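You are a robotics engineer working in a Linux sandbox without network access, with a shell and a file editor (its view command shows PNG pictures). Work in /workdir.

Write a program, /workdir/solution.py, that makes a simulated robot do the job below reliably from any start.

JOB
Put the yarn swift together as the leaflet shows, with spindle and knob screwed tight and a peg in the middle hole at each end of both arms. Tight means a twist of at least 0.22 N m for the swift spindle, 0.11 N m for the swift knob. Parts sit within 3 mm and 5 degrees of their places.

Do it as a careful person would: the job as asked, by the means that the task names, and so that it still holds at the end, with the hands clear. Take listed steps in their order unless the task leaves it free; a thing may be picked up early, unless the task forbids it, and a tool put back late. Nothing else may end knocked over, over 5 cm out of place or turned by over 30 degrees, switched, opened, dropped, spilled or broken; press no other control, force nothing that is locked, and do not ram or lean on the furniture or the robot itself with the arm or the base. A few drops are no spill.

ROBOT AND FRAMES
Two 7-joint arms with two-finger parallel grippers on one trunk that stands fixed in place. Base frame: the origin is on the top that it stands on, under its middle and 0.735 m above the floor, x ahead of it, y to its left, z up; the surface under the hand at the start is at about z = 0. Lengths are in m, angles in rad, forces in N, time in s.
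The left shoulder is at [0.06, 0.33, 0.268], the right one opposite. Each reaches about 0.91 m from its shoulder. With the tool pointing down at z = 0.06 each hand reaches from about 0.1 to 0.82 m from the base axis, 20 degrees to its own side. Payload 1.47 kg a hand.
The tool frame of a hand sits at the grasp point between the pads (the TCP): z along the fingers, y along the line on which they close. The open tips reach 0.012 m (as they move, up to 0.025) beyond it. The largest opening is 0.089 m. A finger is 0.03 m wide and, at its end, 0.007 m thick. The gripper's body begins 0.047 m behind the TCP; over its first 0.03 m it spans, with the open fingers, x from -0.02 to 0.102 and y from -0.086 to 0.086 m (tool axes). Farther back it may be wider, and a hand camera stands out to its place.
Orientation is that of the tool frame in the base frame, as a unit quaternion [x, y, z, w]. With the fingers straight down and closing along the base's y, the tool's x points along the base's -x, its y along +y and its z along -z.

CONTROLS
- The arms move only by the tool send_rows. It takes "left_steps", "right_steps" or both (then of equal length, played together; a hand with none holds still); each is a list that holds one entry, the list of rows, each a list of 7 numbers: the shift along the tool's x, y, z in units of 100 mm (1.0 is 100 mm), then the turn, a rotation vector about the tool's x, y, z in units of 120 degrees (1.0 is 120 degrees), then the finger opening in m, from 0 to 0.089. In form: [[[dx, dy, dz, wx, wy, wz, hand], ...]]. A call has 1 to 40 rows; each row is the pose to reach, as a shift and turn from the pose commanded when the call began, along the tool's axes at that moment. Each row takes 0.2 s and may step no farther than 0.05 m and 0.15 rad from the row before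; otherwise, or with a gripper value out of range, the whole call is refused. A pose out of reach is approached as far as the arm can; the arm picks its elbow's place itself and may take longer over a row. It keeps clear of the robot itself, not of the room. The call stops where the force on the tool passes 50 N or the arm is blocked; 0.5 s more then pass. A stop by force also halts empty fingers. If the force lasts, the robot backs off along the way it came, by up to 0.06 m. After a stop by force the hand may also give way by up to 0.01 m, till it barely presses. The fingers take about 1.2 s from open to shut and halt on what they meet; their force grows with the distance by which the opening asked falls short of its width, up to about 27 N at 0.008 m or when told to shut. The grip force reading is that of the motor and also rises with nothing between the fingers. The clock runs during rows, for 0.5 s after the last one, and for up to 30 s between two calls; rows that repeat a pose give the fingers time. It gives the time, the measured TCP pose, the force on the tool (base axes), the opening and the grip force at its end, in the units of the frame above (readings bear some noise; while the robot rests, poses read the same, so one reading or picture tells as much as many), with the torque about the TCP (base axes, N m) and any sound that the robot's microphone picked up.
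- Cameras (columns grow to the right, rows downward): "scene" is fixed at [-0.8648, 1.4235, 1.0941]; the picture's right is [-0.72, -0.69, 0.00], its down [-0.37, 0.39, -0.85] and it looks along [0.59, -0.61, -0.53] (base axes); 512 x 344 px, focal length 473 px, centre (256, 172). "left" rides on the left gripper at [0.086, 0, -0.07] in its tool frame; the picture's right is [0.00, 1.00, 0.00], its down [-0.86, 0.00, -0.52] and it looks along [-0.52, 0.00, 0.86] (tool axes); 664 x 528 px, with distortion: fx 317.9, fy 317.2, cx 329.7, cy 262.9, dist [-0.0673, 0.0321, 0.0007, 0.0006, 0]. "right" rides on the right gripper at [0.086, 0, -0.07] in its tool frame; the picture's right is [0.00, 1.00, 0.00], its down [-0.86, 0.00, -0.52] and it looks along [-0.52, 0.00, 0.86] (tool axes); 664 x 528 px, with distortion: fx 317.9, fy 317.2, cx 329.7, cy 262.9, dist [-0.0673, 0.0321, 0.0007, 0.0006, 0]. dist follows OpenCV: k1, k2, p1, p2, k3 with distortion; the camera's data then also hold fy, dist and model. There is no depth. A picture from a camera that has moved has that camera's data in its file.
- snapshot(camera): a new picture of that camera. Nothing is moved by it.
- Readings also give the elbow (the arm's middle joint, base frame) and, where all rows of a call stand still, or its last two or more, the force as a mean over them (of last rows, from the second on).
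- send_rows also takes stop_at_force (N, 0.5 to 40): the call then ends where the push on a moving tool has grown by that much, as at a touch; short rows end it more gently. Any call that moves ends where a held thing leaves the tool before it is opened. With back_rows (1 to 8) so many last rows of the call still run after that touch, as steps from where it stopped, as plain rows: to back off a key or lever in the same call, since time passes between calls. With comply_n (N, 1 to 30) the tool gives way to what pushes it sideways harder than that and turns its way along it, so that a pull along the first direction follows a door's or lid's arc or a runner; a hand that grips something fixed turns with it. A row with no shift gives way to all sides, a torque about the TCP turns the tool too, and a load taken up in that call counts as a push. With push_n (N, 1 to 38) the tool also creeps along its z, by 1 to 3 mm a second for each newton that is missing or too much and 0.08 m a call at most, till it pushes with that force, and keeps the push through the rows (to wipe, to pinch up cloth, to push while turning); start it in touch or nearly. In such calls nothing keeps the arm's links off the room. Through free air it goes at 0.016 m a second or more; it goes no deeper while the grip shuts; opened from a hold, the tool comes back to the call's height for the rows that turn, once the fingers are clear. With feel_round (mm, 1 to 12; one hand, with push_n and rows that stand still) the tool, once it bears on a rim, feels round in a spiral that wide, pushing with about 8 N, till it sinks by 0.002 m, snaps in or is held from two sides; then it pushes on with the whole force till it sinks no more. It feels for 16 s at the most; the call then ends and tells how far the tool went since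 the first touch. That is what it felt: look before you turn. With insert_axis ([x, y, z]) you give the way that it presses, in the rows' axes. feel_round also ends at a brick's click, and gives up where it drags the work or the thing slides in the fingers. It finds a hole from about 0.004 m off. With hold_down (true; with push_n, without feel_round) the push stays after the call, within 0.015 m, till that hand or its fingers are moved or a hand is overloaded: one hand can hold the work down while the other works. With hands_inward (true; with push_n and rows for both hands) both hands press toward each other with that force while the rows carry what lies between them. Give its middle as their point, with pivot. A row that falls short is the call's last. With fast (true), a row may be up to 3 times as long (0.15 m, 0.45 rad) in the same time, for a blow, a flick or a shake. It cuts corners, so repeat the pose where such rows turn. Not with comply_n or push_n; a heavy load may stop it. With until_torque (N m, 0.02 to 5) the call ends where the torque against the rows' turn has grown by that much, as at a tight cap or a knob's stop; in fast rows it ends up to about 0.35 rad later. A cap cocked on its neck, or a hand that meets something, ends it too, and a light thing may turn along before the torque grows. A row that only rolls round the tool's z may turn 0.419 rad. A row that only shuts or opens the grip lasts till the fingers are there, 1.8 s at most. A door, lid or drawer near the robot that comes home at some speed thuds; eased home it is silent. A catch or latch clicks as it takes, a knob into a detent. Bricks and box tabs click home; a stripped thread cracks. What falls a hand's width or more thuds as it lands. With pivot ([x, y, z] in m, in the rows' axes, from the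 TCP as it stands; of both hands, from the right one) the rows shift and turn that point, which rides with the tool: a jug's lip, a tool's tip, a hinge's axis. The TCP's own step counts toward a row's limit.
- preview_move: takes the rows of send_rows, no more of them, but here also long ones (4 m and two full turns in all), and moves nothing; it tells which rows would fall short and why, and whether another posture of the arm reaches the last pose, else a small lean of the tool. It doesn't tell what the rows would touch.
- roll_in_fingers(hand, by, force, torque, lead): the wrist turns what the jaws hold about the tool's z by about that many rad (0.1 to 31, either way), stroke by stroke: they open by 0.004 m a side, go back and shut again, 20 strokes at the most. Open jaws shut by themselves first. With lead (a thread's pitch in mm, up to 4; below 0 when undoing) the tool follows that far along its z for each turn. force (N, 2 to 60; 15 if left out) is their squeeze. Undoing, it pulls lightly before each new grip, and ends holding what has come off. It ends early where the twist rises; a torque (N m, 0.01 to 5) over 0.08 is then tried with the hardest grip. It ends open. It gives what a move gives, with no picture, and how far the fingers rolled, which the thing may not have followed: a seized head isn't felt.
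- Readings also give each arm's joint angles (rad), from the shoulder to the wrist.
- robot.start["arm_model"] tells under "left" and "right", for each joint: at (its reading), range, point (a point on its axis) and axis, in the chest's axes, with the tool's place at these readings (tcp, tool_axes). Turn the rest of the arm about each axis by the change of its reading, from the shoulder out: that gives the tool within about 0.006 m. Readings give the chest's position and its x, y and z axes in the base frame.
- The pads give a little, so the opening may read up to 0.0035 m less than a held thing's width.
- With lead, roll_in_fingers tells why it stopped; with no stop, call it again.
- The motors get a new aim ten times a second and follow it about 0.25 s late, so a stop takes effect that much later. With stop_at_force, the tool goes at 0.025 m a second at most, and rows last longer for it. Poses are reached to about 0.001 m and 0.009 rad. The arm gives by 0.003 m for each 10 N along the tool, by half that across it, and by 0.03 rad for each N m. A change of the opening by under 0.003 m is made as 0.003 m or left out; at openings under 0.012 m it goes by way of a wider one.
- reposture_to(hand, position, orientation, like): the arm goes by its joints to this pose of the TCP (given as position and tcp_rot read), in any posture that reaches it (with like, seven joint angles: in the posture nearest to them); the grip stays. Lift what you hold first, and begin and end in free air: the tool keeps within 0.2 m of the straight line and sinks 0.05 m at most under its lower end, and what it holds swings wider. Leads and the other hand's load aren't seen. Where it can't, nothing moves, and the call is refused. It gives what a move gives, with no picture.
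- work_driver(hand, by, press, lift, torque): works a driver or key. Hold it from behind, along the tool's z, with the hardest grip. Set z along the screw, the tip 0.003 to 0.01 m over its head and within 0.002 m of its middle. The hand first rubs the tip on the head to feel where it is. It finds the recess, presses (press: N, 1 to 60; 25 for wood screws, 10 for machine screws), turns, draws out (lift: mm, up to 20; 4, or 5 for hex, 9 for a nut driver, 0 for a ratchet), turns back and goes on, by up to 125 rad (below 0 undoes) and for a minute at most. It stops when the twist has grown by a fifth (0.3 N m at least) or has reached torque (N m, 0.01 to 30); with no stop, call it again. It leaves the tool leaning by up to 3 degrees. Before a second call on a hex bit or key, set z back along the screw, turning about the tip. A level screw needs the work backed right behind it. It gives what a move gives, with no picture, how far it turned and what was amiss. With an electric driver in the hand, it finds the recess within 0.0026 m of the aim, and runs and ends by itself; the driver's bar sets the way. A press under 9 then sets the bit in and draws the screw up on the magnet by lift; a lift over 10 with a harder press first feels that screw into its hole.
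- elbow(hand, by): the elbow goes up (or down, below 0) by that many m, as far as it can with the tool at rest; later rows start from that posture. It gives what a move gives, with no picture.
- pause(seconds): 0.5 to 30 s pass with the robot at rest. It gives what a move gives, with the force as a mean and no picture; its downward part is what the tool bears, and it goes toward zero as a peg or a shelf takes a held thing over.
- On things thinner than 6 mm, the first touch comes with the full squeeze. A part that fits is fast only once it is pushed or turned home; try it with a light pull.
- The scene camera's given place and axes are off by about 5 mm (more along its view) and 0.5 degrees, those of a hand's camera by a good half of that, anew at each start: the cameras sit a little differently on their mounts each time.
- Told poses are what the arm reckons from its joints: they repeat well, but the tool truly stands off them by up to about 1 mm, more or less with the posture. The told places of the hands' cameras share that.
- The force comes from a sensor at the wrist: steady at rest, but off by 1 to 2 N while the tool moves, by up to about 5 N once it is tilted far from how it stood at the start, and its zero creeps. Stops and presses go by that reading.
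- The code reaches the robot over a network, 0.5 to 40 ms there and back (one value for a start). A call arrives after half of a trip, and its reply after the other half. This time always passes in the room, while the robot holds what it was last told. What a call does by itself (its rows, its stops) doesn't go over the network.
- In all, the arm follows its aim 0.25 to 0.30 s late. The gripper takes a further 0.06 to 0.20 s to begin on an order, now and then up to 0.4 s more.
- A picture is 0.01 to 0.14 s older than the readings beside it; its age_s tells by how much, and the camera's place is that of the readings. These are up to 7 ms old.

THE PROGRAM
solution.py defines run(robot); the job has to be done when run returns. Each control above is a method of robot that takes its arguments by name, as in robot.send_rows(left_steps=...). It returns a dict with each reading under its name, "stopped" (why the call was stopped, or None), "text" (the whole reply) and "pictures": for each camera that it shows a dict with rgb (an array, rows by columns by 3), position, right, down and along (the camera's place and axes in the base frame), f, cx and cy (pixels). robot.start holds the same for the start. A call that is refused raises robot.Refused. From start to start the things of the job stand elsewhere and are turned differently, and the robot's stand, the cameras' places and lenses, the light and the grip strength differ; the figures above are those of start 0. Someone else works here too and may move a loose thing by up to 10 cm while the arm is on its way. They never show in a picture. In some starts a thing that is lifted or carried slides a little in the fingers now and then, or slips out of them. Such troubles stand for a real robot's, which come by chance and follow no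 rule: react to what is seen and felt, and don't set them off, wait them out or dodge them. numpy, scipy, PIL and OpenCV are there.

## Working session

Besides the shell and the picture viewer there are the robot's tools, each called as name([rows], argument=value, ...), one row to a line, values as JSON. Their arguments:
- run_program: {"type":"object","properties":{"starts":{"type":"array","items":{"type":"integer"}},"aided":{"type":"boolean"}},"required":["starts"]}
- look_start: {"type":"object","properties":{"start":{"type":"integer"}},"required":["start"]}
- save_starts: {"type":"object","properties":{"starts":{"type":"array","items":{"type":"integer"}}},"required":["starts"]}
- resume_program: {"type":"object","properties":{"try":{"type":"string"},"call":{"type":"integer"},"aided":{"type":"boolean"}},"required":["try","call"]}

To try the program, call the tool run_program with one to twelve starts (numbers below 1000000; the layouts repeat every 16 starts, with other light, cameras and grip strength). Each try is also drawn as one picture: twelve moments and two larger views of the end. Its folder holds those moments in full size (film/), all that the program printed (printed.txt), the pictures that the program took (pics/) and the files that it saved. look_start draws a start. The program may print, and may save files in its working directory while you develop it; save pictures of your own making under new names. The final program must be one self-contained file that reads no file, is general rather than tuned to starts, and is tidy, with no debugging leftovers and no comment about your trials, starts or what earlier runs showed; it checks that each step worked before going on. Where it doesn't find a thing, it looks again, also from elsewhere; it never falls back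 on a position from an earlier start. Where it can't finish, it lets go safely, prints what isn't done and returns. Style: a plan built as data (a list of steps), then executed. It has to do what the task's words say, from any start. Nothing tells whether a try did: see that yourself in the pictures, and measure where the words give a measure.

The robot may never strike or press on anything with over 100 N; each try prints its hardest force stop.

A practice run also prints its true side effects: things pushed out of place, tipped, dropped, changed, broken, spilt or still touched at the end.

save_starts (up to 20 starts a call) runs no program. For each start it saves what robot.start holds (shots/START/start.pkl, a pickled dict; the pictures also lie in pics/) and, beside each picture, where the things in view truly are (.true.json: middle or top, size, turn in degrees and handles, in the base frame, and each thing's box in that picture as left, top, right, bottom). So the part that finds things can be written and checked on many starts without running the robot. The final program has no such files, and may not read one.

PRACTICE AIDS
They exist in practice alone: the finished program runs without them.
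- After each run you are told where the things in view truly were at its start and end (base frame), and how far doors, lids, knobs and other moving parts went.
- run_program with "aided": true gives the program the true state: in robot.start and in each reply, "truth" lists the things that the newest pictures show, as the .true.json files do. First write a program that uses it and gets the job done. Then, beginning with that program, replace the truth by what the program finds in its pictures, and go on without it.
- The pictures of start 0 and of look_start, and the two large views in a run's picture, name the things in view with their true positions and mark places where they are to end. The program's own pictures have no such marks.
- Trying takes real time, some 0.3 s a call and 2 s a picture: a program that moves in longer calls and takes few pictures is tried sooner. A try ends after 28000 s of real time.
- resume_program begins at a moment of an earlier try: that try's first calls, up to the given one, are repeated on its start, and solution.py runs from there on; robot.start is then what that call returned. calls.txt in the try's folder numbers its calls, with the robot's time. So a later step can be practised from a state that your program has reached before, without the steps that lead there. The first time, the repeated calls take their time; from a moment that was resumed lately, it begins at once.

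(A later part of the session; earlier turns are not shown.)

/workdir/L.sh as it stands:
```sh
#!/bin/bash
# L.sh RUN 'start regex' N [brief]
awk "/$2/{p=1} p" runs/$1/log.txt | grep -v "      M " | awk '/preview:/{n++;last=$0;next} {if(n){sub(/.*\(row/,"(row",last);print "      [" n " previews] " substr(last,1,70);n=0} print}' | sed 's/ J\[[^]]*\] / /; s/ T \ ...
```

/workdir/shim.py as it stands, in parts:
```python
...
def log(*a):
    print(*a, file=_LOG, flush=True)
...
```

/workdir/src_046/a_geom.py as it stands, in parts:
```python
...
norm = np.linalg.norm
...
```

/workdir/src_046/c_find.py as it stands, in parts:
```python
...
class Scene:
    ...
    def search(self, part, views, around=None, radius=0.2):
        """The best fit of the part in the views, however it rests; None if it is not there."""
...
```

```bash
cd /workdir && W=215 ./L.sh 046_start103 'put peg 3' 120
```

```text
=== put peg 3
 #471 1001s send l n22  [231.2 689.8 312.7] w32.4 F [-0.4  0.5  0.1] 
 #472 1003s send l n6  [132.2 743.3 330.6] w32.4 F [ 0.2  0.5 -0.3] 
    first_in_reach to the peg 3: R [0.23, 0.1, 0.1, -3.14, 0.0, 0.0] c0.66 0.038  0.1s
 #474 1006s send r n15  [ 291.2 -306.7  152.6] w32.4 F [-0.2  0.   0.1] 
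 #475 1007s send r n1  [ 291.2 -306.7  152.5] w37.6 F [-0.1  0.   0.2] 
 #476 shot 83 right
    locate ('peg 3', 'q1.00', '(291.6 -306.5 26.9 y-0.5 t0.0)', 'err [ 1.6 -0.5 -0.6] true [0.29, -0.306, 0.062] y-90 t0') 0.1s
    first_in_reach to the peg 3: R [0.23, 0.1, 0.1, -3.14, 0.0, 0.0] c0.16 0.038  0.0s
 #478 1009s send r n3  [ 291.2 -306.7  152.6] w37.6 F [-0.2  0.   0.2] 
 #479 1012s send r n13 {'saf': 5} [ 291.5 -306.5  102.8] w37.6 F [-0.3 -0.1  0. ] 
 #480 shot 84 right
 #481 1014s send r n1  [ 291.5 -306.5  102.8] w19.2 F [-0.3  0.   0.1] 
    close_on ('peg 3', 'sh0.95', '(290.5 -306.4 26.6 y-0.5 t0.1)', 'err [ 0.5 -0.4 -0.9] true [0.29, -0.306, 0.062] y-90 t0', 'grip', '(-0.7 0.0 76.3 y6.4 t179.9)') 0.1s
 #482 1016s send r n7  [ 291.8 -306.5  122.6] w19.2 F [-0.3  0.1 -0.3] 
    first_in_reach to the place of the peg 3: R [0.39, 1.35, 0.16, -3.07, -0.0, 0.0] c0.21   0.0s
 #484 1021s send r n22  [146.1  52.1 202.1] w19.2 F [ 0.1  0.  -0.1] 
 #485 1022s send r n3  [146.7  50.7 203.6] w19.2 F [-0.2 -0.1 -0.1] 
 #486 shot 85 right
    sight_load ('sh0.56 q0.56', 'grip', '(4.1 16.4 87.4 y5.4 t164.5)', 'err [-2.3 -0.2  7.5] true [0.157, 0.05, 0.142] y-18 t13') 5.5s
    sight_swift ('sh0.88', [('lower foot', '0.53', '(290.0 51.4 9.0 y-90.1 t0.0)'), ('lower arm', '0.93', '(290.0 51.4 63.4 y-90.0 t0.0)'), ('upper arm', '0.99', '(290.0 51.4 63.4 y-0.0 t0.0)')], 'err [-1.   1.4 -0.
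 #487 1030s send r n5  [151.9  54.7 190.8] w19.2 F [-0.1  0.   0.1] 
 #488 shot 86 right
    sight_load ('sh0.78 q0.78', 'grip', '(0.1 18.8 101.0 y6.0 t165.4)', 'err [-2.2 -3.9 -5.7] true [0.146, 0.051, 0.129] y-17 t6') 5.7s
 #489 shot 87 right
    rock sh0.97 hole z 79.03  tip radial 2.00 tang 6.62 depth 6.14
 #490 1038s send r n7 {'saf': 3} [153.9  61.7 190.3] w19.2 F [-0.3  0.  -0.2] 
 #491 shot 88 right
    rock sh0.98 hole z 79.20  tip radial -0.08 tang 1.07 depth 6.85
 #492 1040s send r n8 {'saf': 3} [153.4  61.7 182.9] w19.2 F [-0.6  0.1  1.9] 
 #493 shot 89 right
    rock sh0.95 hole z 72.04  tip radial 0.63 tang 1.77 depth 7.06
 #494 1041s send r n2 {'saf': 3} [154.3  63.2 182.9] w19.2 F [-1.  -0.1  1.1] 
 #495 1044s send r n9  [153.6  63.8 182.1] w19.2 F [0.3 0.2 0. ] 
 #496 shot 90 right
    rock sh0.96 hole z 80.25  tip radial 0.69 tang 1.55 depth 16.08
 #497 1044s send r n1  [153.6  63.8 182.1] w19.2 F [0.3 0.  0. ] 
 #498 shot 91 right
    rock sh0.96 hole z 80.30  tip radial 0.60 tang 1.60 depth 16.14
 #499 1046s send r n1  [153.3  63.8 181.2] w19.2 F [0.1 0.1 0. ] 
 #500 shot 92 right
    rock sh0.96 hole z 79.25  tip radial 0.63 tang 1.81 depth 15.99
 #501 1046s send r n1  [154.3  64.3 179.7] w19.2 F [-1.   0.2  0.1] 
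 #502 shot 93 right
    rock sh0.96 hole z 78.08  tip radial 0.29 tang 1.45 depth 16.30
    steer_in (True, 'over floor -3.6', 'free', array([-0.2, -0.1, -0.1])) 6.9s
    enter_peg (True, 'over floor -3.6', 'free', array([-0.2, -0.1, -0.1])) 6.9s
 #503 1048s send r n1  [154.6  63.2 180. ] w32.8 F [-0.1  0.1  0. ] 
 #504 1049s send r n5  [154.   63.9 230.4] w32.8 F [-0.2  0.1 -0.2] 
 #505 shot 94 right
    sight_swift ('sh0.79', [('lower foot', '0.55', '(298.0 47.2 9.0 y-91.7 t0.0)'), ('lower arm', '0.85', '(298.0 47.2 63.4 y-55.1 t0.0)'), ('upper arm', '0.78', '(298.0 47.2 63.4 y35.4 t0.0)')], 'err [-1.   0.2 -0.
    in_place ('peg 3', False, 'sh0.00', 'd0.1', '(179.9 -36.8 81.4 y35.4 t0.0)', 'err [96.9  8.2 55.9] true [0.083, -0.045, 0.06] y-65 t121') 0.1s
 #506 1066s send r n13  [252.  -42.1 259.7] w32.8 F [-0.1  0.2  0. ] 
 #507 shot 95 right
 #508 1069s send r n13  [124.5   9.7 260.3] w32.8 F [-0.2  0.1  0. ] 
 #509 shot 96 right
    sight_swift ('sh0.88', [('lower foot', '0.94', '(298.4 47.0 9.0 y-91.1 t0.0)'), ('lower arm', '0.81', '(298.4 47.0 63.4 y-48.7 t0.0)'), ('upper arm', '0.91', '(298.4 47.0 63.4 y40.8 t0.0)')], 'err [-0.6  0.  -0.
    in_place ('peg 3', False, 'sh0.02', 'd0.5', '(189.0 -48.1 81.4 y40.8 t0.5)', 'err [108.1  13.7 105.9] true [0.081, -0.062, 0.01] y-5 t90') 0.1s
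  !! the peg 3 is not seen in its place
 #510 1097s send r n22  [ 378.1 -573.9  309.2] w32.8 F [-0.1  0.1  0. ] 
 #511 1101s send r n11  [ 131.1 -745.5  329.3] w32.8 F [-0.2  0.2 -0.2] 
 #512 1106s send l n22  [371.9  74.9 269.1] w32.4 F [ 0.6  0.3 -0.2] 
 #513 1108s send l n7  [252.2 -19.8 261.1] w32.4 F [0.  0.3 0.2] 
 #514 shot 97 left
 #515 1111s send l n13  [372.7  81.8 260.2] w32.4 F [0. 0. 0.] 
 #516 shot 98 left
    sight_swift ('sh0.88', [('lower foot', '0.97', '(298.9 46.8 9.0 y-91.3 t0.0)'), ('lower arm', '0.77', '(298.9 46.8 63.4 y-49.0 t0.0)'), ('upper arm', '0.96', '(298.9 46.8 63.4 y40.4 t0.0)')], 'err [-0.1 -0.2 -0.
 #517 1115s send l n13  [187.2  91.9 259.5] w32.4 F [ 0.2 -0.1  0. ] 
 #518 shot 99 left
 #519 1119s send l n16  [270.1 160.1 259.9] w32.4 F [0.  0.  0.1] 
 #520 shot 100 left
    sight_swift ('sh0.92', [('lower foot', '0.96', '(298.8 46.8 9.0 y-91.4 t0.0)'), ('lower arm', '0.84', '(298.8 46.8 63.4 y-49.1 t0.0)'), ('upper arm', '0.96', '(298.8 46.8 63.4 y40.5 t0.0)')], 'err [-0.2 -0.2 -0.
    in_place ('peg 1', False, 'sh0.31', 'd1.8', '(203.3 154.6 81.4 y-49.1 t0.5)', 'err [ 0.3  6.3 -6.1] true [0.203, 0.148, 0.122] y7 t11') 0.1s
 #521 1125s send l n22  [164.3 729.4 326.8] w32.4 F [-0.2  0.1 -0.1] 
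 #522 1127s send l n4  [131.6 744.  329.9] w32.4 F [0.2 0.1 0. ] 
 #523 1132s send r n22  [ 466.3 -120.6  259.1] w32.8 F [-0.4  0.2  0.1] 
 #524 1135s send r n15  [ 466.3 -122.4  260. ] w32.8 F [-0.1  0.3 -0.1] 
 #525 shot 101 right
 #526 1139s send r n13  [352.   20.3 259.8] w32.8 F [-0.2  0.1 -0.1] 
 #527 shot 102 right
    sight_swift ('sh0.95', [('lower foot', '0.97', '(298.4 46.8 9.0 y-90.8 t0.0)'), ('lower arm', '0.95', '(298.4 46.8 63.4 y-48.7 t0.0)'), ('upper arm', '0.98', '(298.4 46.8 63.4 y40.7 t0.0)')], 'err [-0.6 -0.2 -0.
    in_place ('peg 2', False, 'sh0.09', 'd0.2', '(394.3 -61.9 81.4 y-48.7 t0.2)', 'err [ 191.4 -209.8   -6.1] true [0.203, 0.148, 0.122] y7 t11') 0.1s
 #528 1145s send r n22  [ 298.1 -683.5  318.9] w32.8 F [-0.1  0.2  0. ] 
 #529 1147s send r n8  [ 131.6 -743.5  329.8] w32.8 F [ 0.   0.3 -0.2] 
 #530 1152s send l n22  [301.7 156.6 272.7] w32.4 F [-0.1  0.4 -0.1] 
 #531 1154s send l n8  [187.7  91.5 259.8] w32.4 F [ 0.   0.2 -0.1] 
 #532 shot 103 left
 #533 1158s send l n13  [269.8 160.3 260.5] w32.4 F [ 0.   0.2 -0.1] 
 #534 shot 104 left
    search ('peg 1', ('q0.98', '(257.6 203.4 18.9 y-87.4 t90.0)', 'err [-0.9 -0.1 -0.1] true [0.293, 0.205, 0.019] y93 t90')) 0.7s
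 #535 1162s send l n13  [270.5 160.4 135.9] w32.4 F [0.  0.3 0.2] 
 #536 shot 105 left
 #537 1165s send l n14  [319.3 255.9 100.1] w32.4 F [0.  0.3 0. ] 
 #538 shot 106 left
 #539 1170s send l n22  [132.1 743.5 329.9] w32.4 F [0.  0.2 0. ] 
 #540 1172s send l n3  [131.6 744.3 330. ] w32.4 F [ 0.   0.2 -0.1] 
 #541 1176s send r n22  [ 466.9 -120.3  258.5] w32.8 F [ 0.2  0.3 -0.1] 
 #542 1180s send r n15  [ 466.9 -120.6  259.6] w32.8 F [ 0.   0.6 -0.1] 
 #543 shot 107 right
 #544 1183s send r n13  [351.9  20.5 260.1] w32.8 F [ 0.   0.3 -0.2] 
 #545 shot 108 right
    search ('peg 2', None) 12.2s
 #546 1201s send r n22  [ 286.9 -654.9  303.6] w32.8 F [ 0.   0.2 -0.2] 
 #547 1204s send r n8  [ 129.8 -743.9  330.7] w32.8 F [ 0.   0.4 -0.1] 
 #548 1206s send l n7  [182.5 604.1 329.8] w32.4 F [-0.2  0.   0. ] 
 #549 shot 109 left
 #550 1209s send l n10  [336.5 446.8 329.6] w32.4 F [0.  0.2 0. ] 
 #551 shot 110 left
 #552 1212s send l n10  [340.6 227.5 329.3] w32.4 F [ 0.1  0.3 -0.1] 
 #553 shot 111 left
 #554 1214s send l n10  [195.9  63.  330.6] w32.4 F [0.3 0.6 0.2] 
 #555 shot 112 left
 #556 1219s send l n22  [295.8 650.8 329. ] w32.4 F [0.  0.2 0.1] 
 #557 1222s send l n8  [132.  742.7 330.7] w32.4 F [0.  0.3 0.1] 
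 #558 1224s send r n8  [ 182.4 -604.3  330.3] w32.8 F [ 0.   0.1 -0.2] 
 #559 shot 113 right
 #560 1227s send r n10  [ 335.4 -445.9  329.3] w32.8 F [ 0.   0.4 -0.1] 
 #561 shot 114 right
 #562 1229s send r n10  [ 341.5 -227.3  330.7] w32.8 F [ 0.   0.1 -0.1] 
 #563 shot 115 right
```

```bash
cd /workdir && python sh.py 046_start103 84 85 86 89 93 94
```

```text
(no output)
```

View /workdir/pics/a.png

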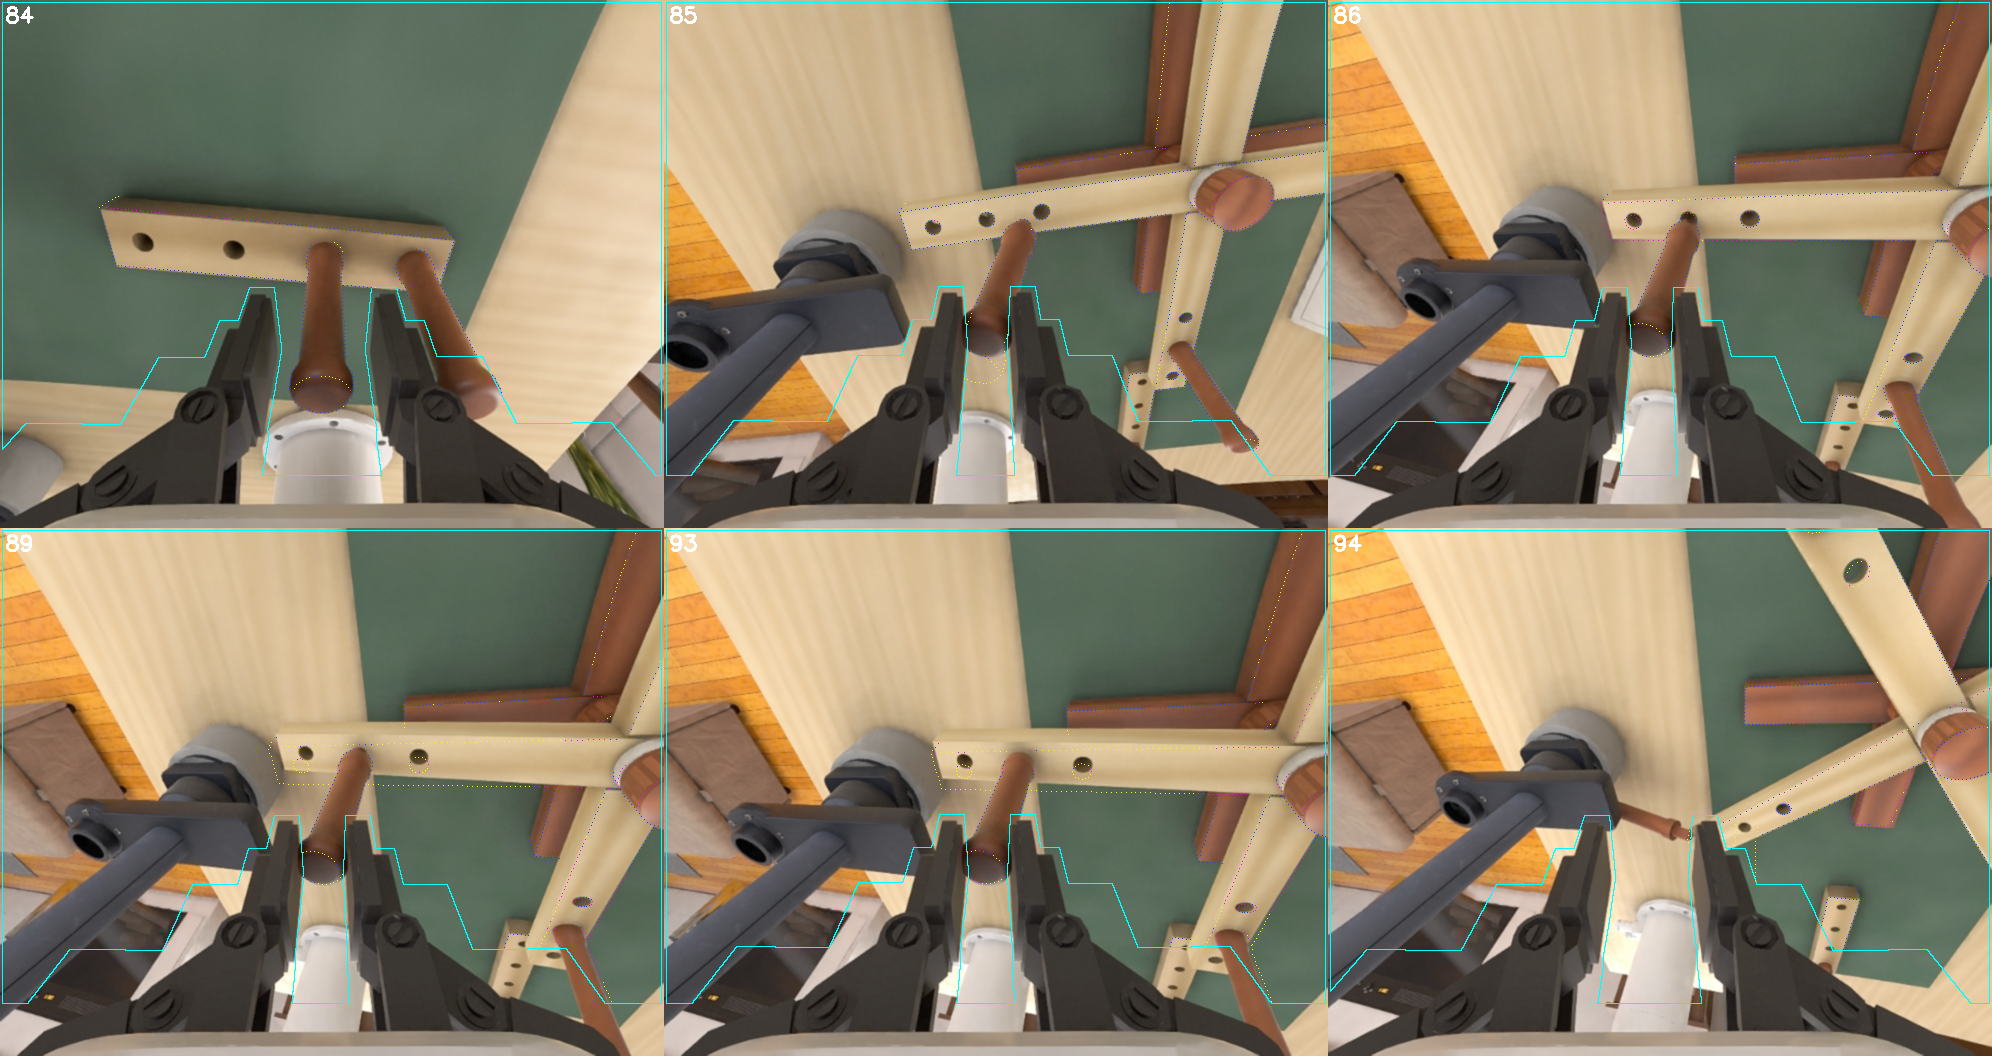

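```bash
cd /workdir && cat > t51.py <<'E'
import glob,re,sys,collections
import numpy as np
N=collections.Counter()
for f in sorted(glob.glob('runs/0[234]*_start*/log.txt')):
    g0=None;shot=None
    for l in open(f):
        m=re.search(r'shot (\d+)',l)
        if m: shot=m[1]
        m=re.search(r"close_on \('([\w ]+)'.*'grip', '\((\S+) (\S+) (\S+) y\S+ t([\d.]+)",l)
        if m: name=m[1];g0=np.array([float(m[k]) for k in (2,3,4,5)]);first=True
        if 'hold_peg' in l: g0=gp;name=np_
        elif 'to hold the peg' in l: gp=g0;np_=name
        m=re.search(r"sight_load \('sh([\d.]+) q([\d.]+)', 'grip', '\((\S+) (\S+) (\S+) y\S+ t([\d.]+)\)', '(.*?)'",l)
        if m and g0 is not None:
            g=np.array([float(m[k]) for k in (3,4,5,6)]);d=g-g0;N[re.sub(r' \d','',name)]+=1
            e=re.search(r'err \[(.*?)\]',m[7]);e=np.array(e[1].split(),float) if e else np.zeros(3)
            if np.linalg.norm(d[:3])>4 or abs(d[3])>5 or float(m[2])<0.6 or np.linalg.norm(e)>4.5: print(f.split('/')[1],shot,name,'q',m[2],'d',d.round(1),m[7][:60])
print(N)
E
python t51.py
```

```text
020_start16 27 spindle q 0.58 d [ 0.5  0.2 -0.1  0.2] err [0.9 1.1 0.8] true [0.289, 0.199, 0.103] y62 t0
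020_start16 39 lower arm q 0.59 d [ 0.  -0.1 -0.1  0.1] err [0.3 1.5 0.5] true [0.292, 0.199, 0.139] y-83 t0
020_start18 36 lower arm q 0.53 d [ 0.2  0.3 -0.4 -0.1] err [0.5 1.5 1.5] true [0.292, 0.199, 0.138] y-91 t0
020_start18 48 knob q 0.74 d [ 2.1 -0.1  3.3 -7.7] err [-0.   0.3  0. ] true [0.296, 0.197, 0.138] y34 t1
020_start18 60 peg 2 q 0.50 d [ 0.2  3.3  0.5 -4.9] err [ 3.6 -0.3 -2.7] true [0.299, 0.048, 0.164] y-31 t3
020_start18 61 peg 2 q 0.59 d [-0.1  3.4  0.5 -5.1] err [ 3.9 -0.4 -2.4] true [0.297, 0.051, 0.164] y-31 t5
020_start18 73 peg 4 q 0.59 d [ 0.2  0.7  0.  -0.4] err [ 1.  -0.6  0.7] true [0.445, 0.206, 0.161] y-115 t1
020_start20 81 peg 4 q 0.75 d [-1.8 -0.2  4.3 -2.6] err [ 1.1 -0.5 -3.9] true [0.197, 0.05, 0.161] y-3 t1
020_start20 82 peg 4 q 0.68 d [-1.9 -0.6  4.3 -3. ] err [ 1.2  0.1 -4.6] true [0.197, 0.05, 0.167] y-3 t3
020_start23 25 spindle q 0.58 d [0.6 0.1 0.2 0.2] err [-0.5 -0.6  0.8] true [0.289, 0.05, 0.104] y74 t0
020_start23 32 spindle q 0.59 d [ 0.4 -0.3 -0.1 -0.6] err [-0.3 -0.8  1.1] true [0.293, 0.05, 0.103] y76 t1
020_start23 38 spindle q 0.54 d [ 0.3  0.1 -0.3 -0.1] err [ 0.2 -0.5  1.6] true [0.293, 0.052, 0.102] y63 t0
020_start24 39 spindle q 0.57 d [0.9 0.4 0.7 0.9] err [-0.1 -0.   1.3] true [0.354, 0.099, 0.102] y98 t0
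020_start24 45 spindle q 0.59 d [0.6 0.  0.3 0.7] err [0.2 0.2 1.7] true [0.357, 0.096, 0.102] y100 t0
020_start24 112 peg 4 q 0.56 d [0.  0.1 0.8 0.9] err [-2.3  5.3 -2.1] true [0.225, 0.037, 0.164] y112 t6
020_start24 113 peg 4 q 0.57 d [ 0.2 -0.1  1.1  1.2] err [-1.7  5.3 -2.2] true [0.224, 0.037, 0.164] y112 t7
020_start24 114 peg 4 q 0.70 d [ 0.   0.1 -9.3 -6.4] err [-0.2 -0.6 -1.3] true [0.225, 0.037, 0.164] y112 t7
020_start25 34 spindle q 0.45 d [ 0.8 -0.2 -0.4 -2.6] err [ 3.4 12.8  5.3] true [0.334, 0.086, 0.1] y80 t1
020_start30 42 lower arm q 0.54 d [0.2 0.2 0.  0.1] err [0.5 0.9 1.1] true [0.339, 0.149, 0.137] y-90 t0
020_start30 57 knob q 0.77 d [ -3.4   0.    1.3 -12.8] err [ 0.7 -0.4 -1.8] true [0.339, 0.147, 0.142] y83 t0
020_start31 39 lower arm q 0.55 d [0.1 0.3 0.2 0. ] err [-0.2 -2.1  0.7] true [0.339, -0.05, 0.139] y-89 t0
021_start19 7 peg 4 q 0.68 d [-6.7  1.4 -1.8 -2.3] err [ 0.4 -1.  -2.4] true [0.195, -0.058, 0.166] y-3 t3
023_start19 8 peg 4 q 0.92 d [-8.2 -2.5 -0.4 -5.9] err [ 0.1 -0.7 -0.5] true [0.193, -0.058, 0.163] y5 t7
023_start19 9 peg 4 q 0.94 d [-8.3 -2.5 -0.4 -6. ] err [ 0.7 -0.6 -1. ] true [0.196, -0.08, 0.137] y15 t0
023_start19 10 peg 4 q 0.95 d [-8.2 -2.4 -0.3 -6. ] err [-0.  -0.6 -1.3] true [0.196, -0.08, 0.128] y15 t0
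025_start19 48 peg 4 q 0.89 d [-4.4  1.3  0.4 -1.6] err [ 0.6 -1.  -2.2] true [0.196, -0.063, 0.136] y1 t2
028_start19 6 peg 4 q 0.79 d [-1.6  2.3  0.2 -3.1] err [ 3.2  1.1 -4.3] true [0.191, -0.056, 0.137] y107 t2
028_start19 7 peg 4 q 0.73 d [-2.2  2.6  0.1 -2.9] err [ 3.3  1.  -4.3] true [0.194, -0.056, 0.137] y107 t2
032_start34 36 spindle q 1.00 d [-3.5  0.4  1.5 -5.6] err [ 0.6 -0.5  0.3] true [0.288, 0.204, 0.1] y-74 t7
032_start34 62 knob q 0.79 d [ 2.5 -0.8  1.1 -8.7] err [-0.4  1.   0.6] true [0.291, 0.199, 0.14] y37 t0
032_start36 52 lower arm q 0.77 d [-0.1  0.5  1.4 -1.8] err [-0.2 -1.9  4.2] true [0.336, 0.054, 0.133] y-90 t4
032_start36 53 lower arm q 0.91 d [-2.1  0.2  4.6 -2.9] err [ 0.4 -0.1 -0. ] true [0.338, 0.054, 0.135] y-89 t1
032_start36 71 knob q 0.66 d [-1.9  0.   4.7 -5.9] err [-0.3  1.1 -1.4] true [0.343, 0.053, 0.139] y49 t0
032_start38 50 knob q 0.72 d [-2.9  0.   2.5 -5.9] err [ 0.5  0.5 -2.2] true [0.345, 0.051, 0.142] y116 t0
032_start40 48 knob q 0.76 d [ -2.1   0.1   0.1 -13.1] err [ 1.2  1.4 -1. ] true [0.341, 0.098, 0.143] y81 t0
032_start40 49 knob q 0.85 d [ -2.1   0.4   0.3 -13.7] err [ 0.4  1.2 -0.3] true [0.342, 0.098, 0.143] y81 t12
032_start40 50 knob q 0.97 d [ -2.8   0.5   0.3 -14.5] err [ 0.6  1.6 -1.1] true [0.34, 0.097, 0.143] y81 t12
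032_start40 56 knob q 0.91 d [-3.2  0.1  3.  -4.1] err [ 1.  -0.3 -3. ] true [0.344, 0.1, 0.142] y-174 t0
032_start40 65 peg 1 q 0.98 d [ 0.9  4.2 -1.5 -2.6] err [ 1.2 -0.4  0.8] true [0.341, 0.242, 0.163] y-29 t3
032_start40 66 peg 1 q 0.88 d [ 0.8  4.1 -1.5 -2.6] err [ 1.5 -0.3  0.1] true [0.341, 0.244, 0.136] y-30 t1
032_start41 53 lower arm q 0.55 d [ 0.2 -0.1 -0.1  0. ] err [-0.7  1.2  0.4] true [0.34, 0.099, 0.14] y-90 t0
032_start41 74 knob q 0.75 d [-0.9 -0.5  1.2 -6.2] err [-0.4 -0.8 -1.4] true [0.343, 0.101, 0.142] y-133 t0
032_start44 45 lower arm q 0.96 d [-0.4  0.   4.4 -2.7] err [ 0.6 -0.6  1.4] true [0.34, -0.147, 0.133] y92 t4
037_start36 72 peg 2 q 0.94 d [-0.8 -2.4 -4.  -2.3] err [0.2 0.5 1. ] true [0.335, -0.094, 0.166] y-86 t2
037_start41 79 peg 2 q 0.30 d [ 0.3  0.1  0.  -0.5] err [-0.4  0.  -0.2] true [0.337, -0.044, 0.162] y-92 t0
037_start41 84 peg 3 q 0.30 d [ 0.7  0.4  0.3 -0.6] err [-0.3  0.  -0.4] true [0.196, 0.105, 0.136] y-17 t0
037_start45 44 upper arm q 0.90 d [ 1.5 -0.1  1.3 -1.5] err [ 2.2 -0.4  4. ] true [0.29, 0.002, 0.125] y-179 t177
037_start45 66 knob q 0.65 d [-0.3  0.1  4.9 -0.4] err [ 0.1  0.1 -0.2] true [0.29, 0.0, 0.137] y-168 t0
037_start45 94 peg 3 q 0.26 d [-0.5  3.4 -0.1 -1.8] err [ 0.5 -0.7 -1.3] true [0.146, 0.004, 0.137] y0 t0
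037_start48 41 lower arm q 0.57 d [-0.1  0.1  0.  -0.1] err [-0.3  1.8  0.6] true [0.29, 0.198, 0.138] y-90 t0
037_start50 73 peg 2 q 0.91 d [ 0.  -2.4 -3.6 -2. ] err [ 1.  -0.8  0.2] true [0.292, 0.058, 0.165] y-118 t2
042_start67 90 peg 4 q 0.29 d [-1.6  0.2  3.9 -1. ] err [-0.9  2.9 -4.7] true [0.485, -0.049, 0.163] y-146 t1
042_start67 91 peg 4 q 0.87 d [-2.1 -0.3  3.7 -1.1] err [-1.   2.7 -4.7] true [0.487, -0.051, 0.167] y-146 t1
042_start75 40 upper arm q 0.95 d [-0.4  0.2  5.6 -4.6] err [-0.2 -0.6  1.3] true [0.339, 0.151, 0.123] y0 t175
042_start77 20 upper foot q 0.81 d [ 1.2 -0.1 -3.9 -2.9] err [ 0.  -0.3  0.1] true [0.291, 0.001, 0.076] y0 t3
042_start77 94 peg 3 q 0.22 d [ 0.3  0.1 -0.2 -1.6] err [ 0.3 -0.8 -0.6] true [0.145, 0.002, 0.136] y2 t2
042_start79 98 peg 4 q 0.12 d [-0.2  0.8  0.1 -1. ] err [-0.8 -1.6 -0.8] true [0.486, -0.05, 0.163] y-150 t0
042_start80 95 peg 4 q 0.09 d [-0.6  1.1  0.1 -1.7] err [ 0.3 -0.6 -0.5] true [0.435, 0.197, 0.162] y-118 t1
042_start81 76 peg 2 q 0.32 d [ 1.3  0.3  0.  -0.6] err [-0.4 -0.  -0.1] true [0.341, -0.196, 0.162] y-74 t1
044_start89 126 peg 2 q 0.31 d [-0.4  0.4  0.  -0.6] err [-0.1 -0.4 -0.4] true [0.338, -0.044, 0.162] y-136 t0
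044_start93 20 upper foot q 0.80 d [ 0.6 -0.2 -5.7 -0.9] err [-0.5  0.2 -0.6] true [0.291, 0.0, 0.078] y0 t1
045_start94 182 peg 4 q 0.35 d [-2.7  0.9  3.7  0.7] err [ 0.2  2.  -4.1] true [0.491, 0.11, 0.161] y106 t0
045_start95 93 knob q 0.94 d [ 2.2  0.4 -3.4 -0.2] err [-0.3 -1.   3.5] true [0.346, -0.046, 0.142] y8 t179
045_start95 94 knob q 0.97 d [ 2.4  0.2 -3.5 -0.2] err [-0.6 -0.9  3. ] true [0.345, -0.048, 0.139] y8 t180
045_start95 95 knob q 0.94 d [ 2.2  0.2 -3.6 -0.3] err [-0.1 -0.6  3.8] true [0.345, -0.048, 0.138] y8 t180
045_start95 103 knob q 0.88 d [ 0.9  0.3 -0.3 -5.5] err [1.  0.2 4. ] true [0.345, -0.05, 0.138] y142 t180
045_start96 89 knob q 1.00 d [ 0.2  0.1 -0.2 -1.9] err [0.8 0.8 4.4] true [0.296, 0.198, 0.138] y-131 t180
045_start96 97 knob q 0.96 d [ 0.9  0.   0.  -1.6] err [0.2 1.  4.5] true [0.298, 0.198, 0.137] y1 t180
046_start103 20 upper foot q 0.85 d [-1.7  0.4  5.2 -3.8] err [-0.8  0.2 -0.5] true [0.289, 0.05, 0.067] y180 t4
046_start103 85 peg 3 q 0.56 d [  4.8  16.4  11.1 -15.4] err [-2.3 -0.2  7.5] true [0.157, 0.05, 0.142] y-18 t13
046_start103 86 peg 3 q 0.78 d [  0.8  18.8  24.7 -14.5] err [-2.2 -3.9 -5.7] true [0.146, 0.051, 0.129] y-17 t6
046_start103 157 peg 3 q 0.66 d [  1.6 -17.1  11.8 -14.4] err [-0.6 -1.6  6.3] true [0.212, -0.058, 0.143] y-156 t14
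046_start103 158 peg 3 q 0.96 d [ -2.2 -18.7  21.2 -13.4] err [-1.1  1.3 -3.5] true [0.208, -0.067, 0.13] y-156 t4
046_start103 197 peg 4 q 0.31 d [-0.6  0.4 -0.5 -0.7] err [-0.1 -0.3 -1.2] true [0.35, 0.189, 0.163] y178 t1
046_start105 54 knob q 0.50 d [0.1 0.  0.  0.1] err [0.4 0.1 0.3] true [0.339, 0.099, 0.142] y-162 t1
046_start105 97 peg 4 q 0.28 d [-0.7 -0.6  0.1 -1.2] err [ 0.2 -0.6 -0.6] true [0.484, 0.099, 0.164] y0 t0
046_start106 20 upper foot q 0.82 d [0.3 0.  0.5 0.1] err [ 0.3 -0.1 -8.4] true [0.34, 0.151, 0.071] y0 t0
046_start106 24 spindle q 0.91 d [ 0.8 -0.4 -0.1 -1.3] err [ 5.1  7.2 -2. ] true [0.334, 0.144, 0.097] y-130 t4
046_start107 58 peg 1 q 0.95 d [-1.2 -2.4 -3.2 -2.4] err [ 0.6 -0.5 -0.6] true [0.338, 0.296, 0.166] y-26 t2
046_start107 59 peg 1 q 0.95 d [-1.6 -2.8 -3.2 -2.2] err [-0.3  0.4 -0.5] true [0.34, 0.295, 0.136] y-26 t1
046_start108 90 peg 3 q 0.18 d [-3.  -2.8 -0.2 -2.5] err [ 0.3 -0.9 -2.9] true [0.193, -0.15, 0.139] y28 t1
046_start108 101 peg 3 q 0.22 d [-2.6 -2.9 -0.2 -2.4] err [ 0.3 -1.  -2.9] true [0.193, -0.147, 0.139] y28 t1
046_start108 116 peg 3 q 0.19 d [-2.5 -2.6 -0.2 -2.4] err [ 0.3 -1.1 -2.7] true [0.194, -0.147, 0.139] y28 t1
046_start111 54 knob q 0.67 d [-2.3 -0.4 -3.5 -4.2] err [ 0.9 -0.3 -1. ] true [0.342, -0.048, 0.146] y66 t0
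046_start112 20 upper foot q 0.83 d [0.3 0.5 0.5 0.2] err [ 0.8 -0.6 -8.6] true [0.291, 0.199, 0.071] y180 t0
046_start112 25 spindle q 1.00 d [-0.2  0.  -0.1  0.2] err [-1.8 -6.7 -3.4] true [0.291, 0.206, 0.098] y65 t1
Counter({'peg': 420, 'spindle': 98, 'knob': 85, 'upper foot': 74, 'lower arm': 73, 'upper arm': 73, 'lower ring': 68, 'upper ring': 62})
```

```bash
cd /workdir && grep -n "shot 155 " runs/046_start103/log.txt; awk '/shot 155 /{p=1} p' runs/046_start103/log.txt | head -48 | sed 's/ T \[[^]]*\]//' | cut -c1-200; grep -n "close_on ('peg" runs/046_start103/log.txt | cut -c1-200
```

```text
1020:      #710 shot 155 right
      #710 shot 155 right
    locate ('peg 3', 'q1.00', '(291.3 -209.7 27.0 y-92.0 t0.0)', 'err [ 0.3  0.3 -0.5] true [0.291, -0.21, 0.062] y-84 t0') 0.2s
    first_in_reach to the peg 3: R [0.26, 0.48, 0.1, -3.14, 0.0, 0.0] c0.02 0.038  0.0s
      #712 1611s send r n3  [ 291.7 -210.1  153.1] w37.6 F [-0.1  0.4 -0.2] J[0.6, -0.7, -0.1, 2.8, -0.1, 1.0, 0.1] 
      #713 1614s send r n13 {'stop_at_force': 5} [ 291.6 -209.7  103.3] w37.6 F [ 0.   0.3 -0.4] J[0.6, -0.5, -0.1, 2.9, -0.1, 0.8, 0.1] 
      #714 shot 156 right
      #715 1616s send r n1  [ 291.6 -209.7  103.3] w19.2 F [ 0.1  0.2 -0.1] J[0.6, -0.5, -0.1, 2.9, -0.1, 0.8, 0.1] 
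    close_on ('peg 3', 'sh1.00', '(290.8 -209.7 26.7 y-92.3 t0.1)', 'err [-0.2  0.3 -0.8] true [0.291, -0.21, 0.062] y-84 t0', 'grip', '(-0.9 0.0 76.6 y120.1 t179.8)') 0.1s
      #716 1618s send r n7  [ 292.1 -209.5  123.8] w19.2 F [ 0.   0.2 -0.3] J[0.6, -0.6, -0.2, 2.9, -0.1, 0.8, 0.1] 
    first_in_reach to the place of the peg 3: R [0.3, 1.06, 0.16, -4.88, -0.0, 0.0] c0.18   0.0s
      #718 1622s send r n17  [206.6 -67.3 204.2] w19.2 F [ 0.2  0.3 -0.3] J[0.6, -0.6, 0.4, 2.6, 0.3, 1.1, 1.5] 
      #719 shot 157 right
    sight_load ('sh0.66 q0.66', 'grip', '(0.7 -17.1 88.4 y120.4 t165.4)', 'err [-0.6 -1.6  6.3] true [0.212, -0.058, 0.143] y-156 t14') 6.1s
    sight_swift ('sh0.82', [('lower foot', '0.83', '(298.3 46.6 9.0 y-91.4 t0.0)'), ('lower arm', '0.74', '(298.3 46.6 63.4 y-38.4 t0.0)'), ('upper arm', '0.97', '(298.3 46.6 63.4 y51.6 t0.0)')], 'err
      #720 1630s send r n5  [216.  -66.4 191.1] w19.2 F [ 0.   0.5 -0.1] J[0.5, -0.3, 0.4, 2.4, 0.2, 1.3, 1.5] 
      #721 shot 158 right
    sight_load ('sh0.96 q0.96', 'grip', '(-3.1 -18.7 97.8 y120.3 t166.4)', 'err [-1.1  1.3 -3.5] true [0.208, -0.067, 0.13] y-156 t4') 6.2s
      #722 shot 159 right
    rock sh0.95 hole z 79.20  tip radial 0.17 tang -3.52 depth 3.10
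      #723 1638s send r n5 {'stop_at_force': 3} [218.4 -68.6 187.7] w19.2 F [-0.1  0.4 -0.2] J[0.5, -0.3, 0.4, 2.4, 0.2, 1.3, 1.5] 
      #724 shot 160 right
    rock sh0.97 hole z 80.94  tip radial 0.38 tang -1.63 depth 8.22
      #725 1641s send r n8 {'stop_at_force': 3} [218.5 -68.3 179.7] w19.2 F [ 0.   0.4 -0.2] J[0.5, -0.3, 0.4, 2.5, 0.2, 1.2, 1.5] 
      #726 shot 161 right
    rock sh0.97 hole z 80.93  tip radial 0.25 tang -2.41 depth 16.20
      #727 1642s send r n1  [218.6 -68.4 178.9] w19.2 F [ 0.   0.4 -0.1] J[0.5, -0.3, 0.4, 2.5, 0.2, 1.2, 1.5] 
      #728 shot 162 right
    rock sh0.97 hole z 80.86  tip radial -0.18 tang -2.11 depth 16.96
      #729 1643s send r n1  [218.6 -68.4 179. ] w19.2 F [ 0.   0.3 -0.1] J[0.5, -0.3, 0.4, 2.5, 0.2, 1.2, 1.5] 
      #730 shot 163 right
    rock sh0.97 hole z 80.87  tip radial -0.16 tang -2.11 depth 16.87
      #731 1644s send r n1  [218.6 -68.2 177.9] w19.2 F [ 0.   0.3 -0.1] J[0.5, -0.3, 0.4, 2.5, 0.2, 1.2, 1.5] 
      #732 shot 164 right
    rock sh0.98 hole z 80.05  tip radial 0.11 tang -2.08 depth 17.15
      #733 1645s send r n1  [218.7 -68.5 176.8] w19.2 F [ 0.1  0.3 -0.1] J[0.5, -0.3, 0.4, 2.5, 0.2, 1.2, 1.5] 
      #734 shot 165 right
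    rock sh0.96 hole z 79.02  tip radial -0.05 tang -2.25 depth 17.22
      #735 1646s send r n1  [218.7 -68.5 176.9] w19.2 F [0.1 0.3 0. ] J[0.5, -0.3, 0.4, 2.5, 0.2, 1.2, 1.5] 
      #736 shot 166 right
    rock sh0.97 hole z 79.19  tip radial -0.02 tang -2.22 depth 17.30
      #737 1647s send r n1  [218.  -67.7 175.6] w19.2 F [-0.1 -0.2  0.1] J[0.5, -0.3, 0.4, 2.5, 0.2, 1.2, 1.5] 
      #738 shot 167 right
    rock sh0.97 hole z 77.96  tip radial 0.10 tang -2.12 depth 17.36
    steer_in (True, 'over floor -4.8', 'free', array([ 0.2,  0.3, -0.3])) 7.8s
    enter_peg (True, 'over floor -4.8', 'free', array([ 0.2,  0.3, -0.3])) 7.8s
      #739 1648s send r n1  [218.  -67.7 175.7] w32.8 F [ 0.2  0.2 -0.3] J[0.5, -0.3, 0.4, 2.5, 0.2, 1.2, 1.5] 
      #740 1650s send r n5  [218.  -67.6 225.3] w32.8 F [ 0.2  0.5 -0.2] J[0.5, -0.4, 0.4, 2.4, 0.2, 1.4, 1.5] 
      #741 shot 168 right
612:    close_on ('peg 1', 'sh0.92', '(289.3 -208.7 25.4 y-2.4 t0.9)', 'err [-0.4  0.9 -2.1] true [0.29, -0.21, 0.062] y-90 t0', 'grip', '(-1.2 -0.0 75.1 y-60.1 t179.4)') 0.1s
680:    close_on ('peg 2', 'sh0.98', '(290.8 -258.4 26.5 y-1.9 t0.1)', 'err [ 0.8 -0.4 -1. ] true [0.29, -0.258, 0.062] y-90 t0', 'grip', '(-0.2 0.0 77.1 y19.1 t180.0)') 0.1s
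694:    close_on ('peg 1', 'sh0.87', '(292.9 194.2 80.9 y-90.4 t0.1)', 'err [ 0.9 -0.9  0.4] true [0.292, 0.195, 0.115] y-28 t1', 'grip', '(1.4 0.0 76.8 y60.4 t179.7)') 0.1s
735:    close_on ('peg 3', 'sh0.95', '(290.5 -306.4 26.6 y-0.5 t0.1)', 'err [ 0.5 -0.4 -0.9] true [0.29, -0.306, 0.062] y-90 t0', 'grip', '(-0.7 0.0 76.3 y6.4 t179.9)') 0.1s
981:    close_on ('peg 3', 'sh0.58', '(84.4 -24.5 8.1 y172.5 t90.3)', 'err [ 0.1  3.1 -2. ] true [0.081, -0.062, 0.01] y-5 t90', 'grip', '(-54.3 -0.0 20.5 y93.4 t89.5)') 0.1s
1005:    close_on ('peg 3', 'sh0.68', '(366.1 -111.3 18.7 y175.2 t90.0)', 'err [-1.9 -0.6 -0.3] true [0.365, -0.145, 0.019] y-5 t90', 'grip', '(12.7 0.0 48.2 y-163.9 t144.3)') 0.1s
1027:    close_on ('peg 3', 'sh1.00', '(290.8 -209.7 26.7 y-92.3 t0.1)', 'err [-0.2  0.3 -0.8] true [0.291, -0.21, 0.062] y-84 t0', 'grip', '(-0.9 0.0 76.6 y120.1 t179.8)') 0.1s
1113:    close_on ('peg 3', 'sh0.77', '(299.2 -162.1 18.8 y129.5 t90.0)', 'err [-0.1 -0.2 -0.2] true [0.326, -0.14, 0.019] y127 t90', 'grip', '(31.9 -0.0 56.9 y150.3 t132.8)') 0.1s
1138:    close_on ('peg 3', 'sh1.00', '(291.1 -259.6 26.3 y-93.0 t0.1)', 'err [ 0.2 -0.5 -1.2] true [0.291, -0.259, 0.062] y-133 t1', 'grip', '(0.5 -0.0 77.3 y109.8 t179.9)') 0.1s
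1203:    close_on ('peg 4', 'sh0.87', '(290.3 -353.7 24.9 y-0.9 t0.1)', 'err [-0.7  0.3 -2.6] true [0.291, -0.354, 0.062] y-90 t0', 'grip', '(-41.6 0.0 64.8 y-94.3 t148.6)') 0.1s
1218:    close_on ('peg 3', 'sh0.79', '(258.7 -84.4 81.2 y71.3 t0.0)', 'err [ 0.7 -0.4  0.7] true [0.258, -0.084, 0.115] y-163 t0', 'grip', '(-0.1 -0.0 75.8 y-20.9 t179.9)') 0.1s
```

```bash
cd /workdir && W=215 ./L.sh 046_start108 'put peg 3' 90 | grep -v "shot\|preview" | tail -64
```

```text
    locate ('peg 3', 'q0.85', '(341.0 -459.0 27.0 y0.9 t0.0)', 'err [ 1.  -1.  -0.5] true [0.34, -0.458, 0.062] y-90 t0') 0.2s
    first_in_reach to the peg 3: R [0.31, -0.43, 0.1, -3.14, 0.0, 0.0] c0.25 0.038  0.0s
 #476 1041s send r n3  [ 341.2 -459.3  153.5] w37.6 F [ 0.3  0.  -0.6] 
 #477 1044s send r n13 {'saf': 5} [ 341.3 -459.2  103.1] w37.6 F [-0.1 -0.4 -0.6] 
 #479 1046s send r n1  [ 341.3 -459.2  103. ] w19.1 F [ 0.  -0.4 -0.7] 
    close_on ('peg 3', 'sh0.95', '(340.6 -458.7 26.5 y1.0 t0.0)', 'err [ 0.6 -0.7 -1. ] true [0.34, -0.458, 0.062] y-90 t0', 'grip', '(-1.1 0.0 76.5 y-25.7 t179.8)') 0.1s
 #480 1048s send r n7  [ 341.3 -459.1  122.7] w19.1 F [ 0.2 -0.2 -0.9] 
    first_in_reach to the place of the peg 3: R [0.22, 0.93, 0.16, -2.44, 0.0, -0.0] c0.49   0.0s
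 #482 1053s send r n22  [ 203.8 -137.2  204.6] w19.1 F [ 0.4 -0.4 -0.5] 
 #483 1054s send r n4  [ 194.2 -149.6  203.2] w19.1 F [ 0.4  0.1 -0.7] 
    sight_load ('sh0.78 q0.78', 'grip', '(-3.8 -2.8 76.3 y-25.7 t177.5)', 'err [-0.2 -1.3 -3.7] true [0.193, -0.151, 0.165] y28 t2') 0.1s
    sight_swift ('sh0.77', [('lower foot', '0.48', '(338.3 -152.1 9.0 y-90.5 t0.0)'), ('lower arm', '0.91', '(338.3 -152.1 63.4 y-90.9 t0.0)'), ('upper arm', '0.87', '(338.3 -152.1 63.4 y-0.8 t0.0)')], 'err [-0.7 -0
 #485 1058s send r n5  [ 193.6 -149.2  178. ] w19.1 F [ 0.3 -0.3 -0.5] 
    sight_load ('sh0.18 q0.18', 'grip', '(-4.1 -2.8 76.3 y-25.7 t177.3)', 'err [ 0.3 -0.9 -2.9] true [0.193, -0.15, 0.139] y28 t1') 5.9s
    rock sh0.84 hole z 81.36  tip radial -0.10 tang 0.72 depth -4.21
 #488 1067s send r n11 {'saf': 3} [ 193.6 -147.9  166.9] w19.1 F [ 0.3 -0.3 -0.4] 
    rock sh0.83 hole z 78.22  tip radial 0.03 tang -0.33 depth 3.75
 #490 1068s send r n1 {'saf': 3} [ 193.7 -147.8  167.2] w19.1 F [ 0.2 -0.3 -0.6] 
 #491 1070s send r n9  [ 192.9 -148.7  166.8] w19.1 F [ 0.3 -0.3 -0.5] 
    rock sh0.80 hole z 78.46  tip radial 0.51 tang 0.28 depth 4.08
 #493 1071s send r n1 {'saf': 3} [ 193.6 -147.6  167.1] w19.1 F [ 0.2 -0.2 -0.4] 
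 #494 1074s send r n11  [ 193.5 -147.6  167.4] w19.1 F [ 0.4 -0.1 -0.6] 
    rock sh0.83 hole z 78.69  tip radial 0.13 tang -0.52 depth 3.71
 #496 1074s send r n1 {'saf': 3} [ 194.1 -148.3  167.4] w19.1 F [ 0.4 -0.1 -0.6] 
 #497 1077s send r n12  [ 193.6 -148.   167.1] w19.1 F [ 0.3 -0.2 -0.8] 
    rock sh0.82 hole z 78.34  tip radial -0.14 tang -0.32 depth 3.67
 #499 1078s send r n1 {'saf': 3} [ 193.6 -148.1  167. ] w19.1 F [ 0.4  0.  -0.7] 
 #500 1081s send r n10  [ 193.  -148.5  166.9] w19.1 F [ 0.4 -0.2 -0.8] 
    rock sh0.80 hole z 78.07  tip radial 0.67 tang 0.18 depth 3.58
 #502 1082s send r n1 {'saf': 3} [ 194.5 -148.6  167.1] w19.1 F [ 0.2 -0.1 -0.6] 
 #503 1084s send r n9  [ 194.5 -148.7  167. ] w19.1 F [ 0.3 -0.2 -0.5] 
    rock sh0.82 hole z 78.13  tip radial -1.11 tang 0.23 depth 3.59
 #505 1085s send r n2 {'saf': 3} [ 193.2 -147.8  166.9] w19.1 F [ 0.3  0.  -0.6] 
 #506 1088s send r n12  [ 193.  -148.   167.3] w19.1 F [ 0.2 -0.5 -0.7] 
    rock sh0.83 hole z 78.10  tip radial 0.60 tang 0.08 depth 3.22
 #508 1089s send r n1 {'saf': 3} [ 193.  -148.   167.3] w19.1 F [ 0.3 -0.5 -0.7] 
 #509 1092s send r n13  [ 193.1 -148.2  166.9] w19.1 F [ 0.1 -0.3 -0.6] 
    rock sh0.83 hole z 78.18  tip radial 0.52 tang 0.33 depth 3.70
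    steer_in (False, 'over floor 9.1', 'free', array([ 0.4,  0.1, -0.7])) 7.2s
    enter_peg (False, 'over floor 9.1', 'free', array([ 0.4,  0.1, -0.7])) 7.2s
 #511 1094s send r n7  [ 193.6 -147.8  183.6] w19.1 F [ 0.6 -0.4 -1. ] 
    first_in_reach to the place of the peg 3: R [0.23, 0.94, 0.16, -2.44, -0.0, -0.05] c0.41   0.0s
 #513 1096s send r n5  [ 193.3 -148.4  204. ] w19.1 F [ 0.3 -0.5 -0.7] 
    sight_load ('sh0.76 q0.76', 'grip', '(-3.7 -2.6 76.3 y-25.7 t177.7)', 'err [ 0.1 -0.8 -2.9] true [0.193, -0.149, 0.165] y29 t1') 0.1s
    sight_swift ('sh0.70', [('lower foot', '0.46', '(338.4 -152.2 9.0 y-90.6 t0.0)'), ('lower arm', '0.82', '(338.4 -152.2 63.4 y-90.9 t0.0)'), ('upper arm', '0.77', '(338.4 -152.2 63.4 y-1.4 t0.0)')], 'err [-0.6 -0
 #515 1100s send r n5  [ 193.7 -146.6  178. ] w19.1 F [ 0.4 -0.3 -0.6] 
    sight_load ('sh0.22 q0.22', 'grip', '(-3.7 -2.9 76.3 y-25.7 t177.4)', 'err [ 0.3 -1.  -2.9] true [0.193, -0.147, 0.139] y28 t1') 5.7s
    rock sh0.82 hole z 78.22  tip radial -0.37 tang -1.54 depth -7.37
 #518 1109s send r n14 {'saf': 3} [ 193.4 -148.2  163.8] w19.1 F [ 0.1  0.2 -0.6] 
    rock sh0.83 hole z 75.32  tip radial 0.40 tang 0.11 depth 3.91
 #520 1110s send r n1 {'saf': 3} [ 193.4 -148.2  163.9] w19.1 F [-0.1 -0.1 -0.5] 
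 #521 1112s send r n9  [ 193.4 -148.2  163.9] w19.1 F [ 0.2 -0.2 -0.7] 
    rock sh0.85 hole z 75.41  tip radial 0.41 tang 0.16 depth 3.90
 #523 1113s send r n1 {'saf': 3} [ 193.4 -148.2  163.9] w19.1 F [ 0.1 -0.1 -0.5] 
 #524 1116s send r n11  [ 193.2 -148.   163.8] w19.1 F [ 0.2 -0.2 -0.8] 
    rock sh0.83 hole z 75.12  tip radial 0.66 tang 0.02 depth 3.70
 #526 1117s send r n1 {'saf': 3} [ 194.6 -148.   163.8] w19.1 F [ 0.2 -0.2 -0.6] 
 #527 1120s send r n12  [ 194.3 -148.5  164. ] w19.1 F [ 0.3 -0.3 -0.8] 
    rock sh0.80 hole z 81.23  tip radial -0.29 tang 2.23 depth 9.65
 #529 1122s send r n8 {'saf': 3} [ 194.5 -148.   156.4] w19.1 F [ 0.6 -0.2 -0.7] 
    rock sh0.84 hole z 81.19  tip radial -0.10 tang 2.04 depth 17.21
 #531 1123s send r n1  [ 194.3 -148.   154.9] w19.1 F [ 0.4 -0.2 -0.9] 
    rock sh0.87 hole z 81.43  tip radial -0.25 tang 2.05 depth 18.95
 #533 1124s send r n1  [ 194.4 -148.   155.2] w19.1 F [ 0.5 -0.4 -0.6] 
```

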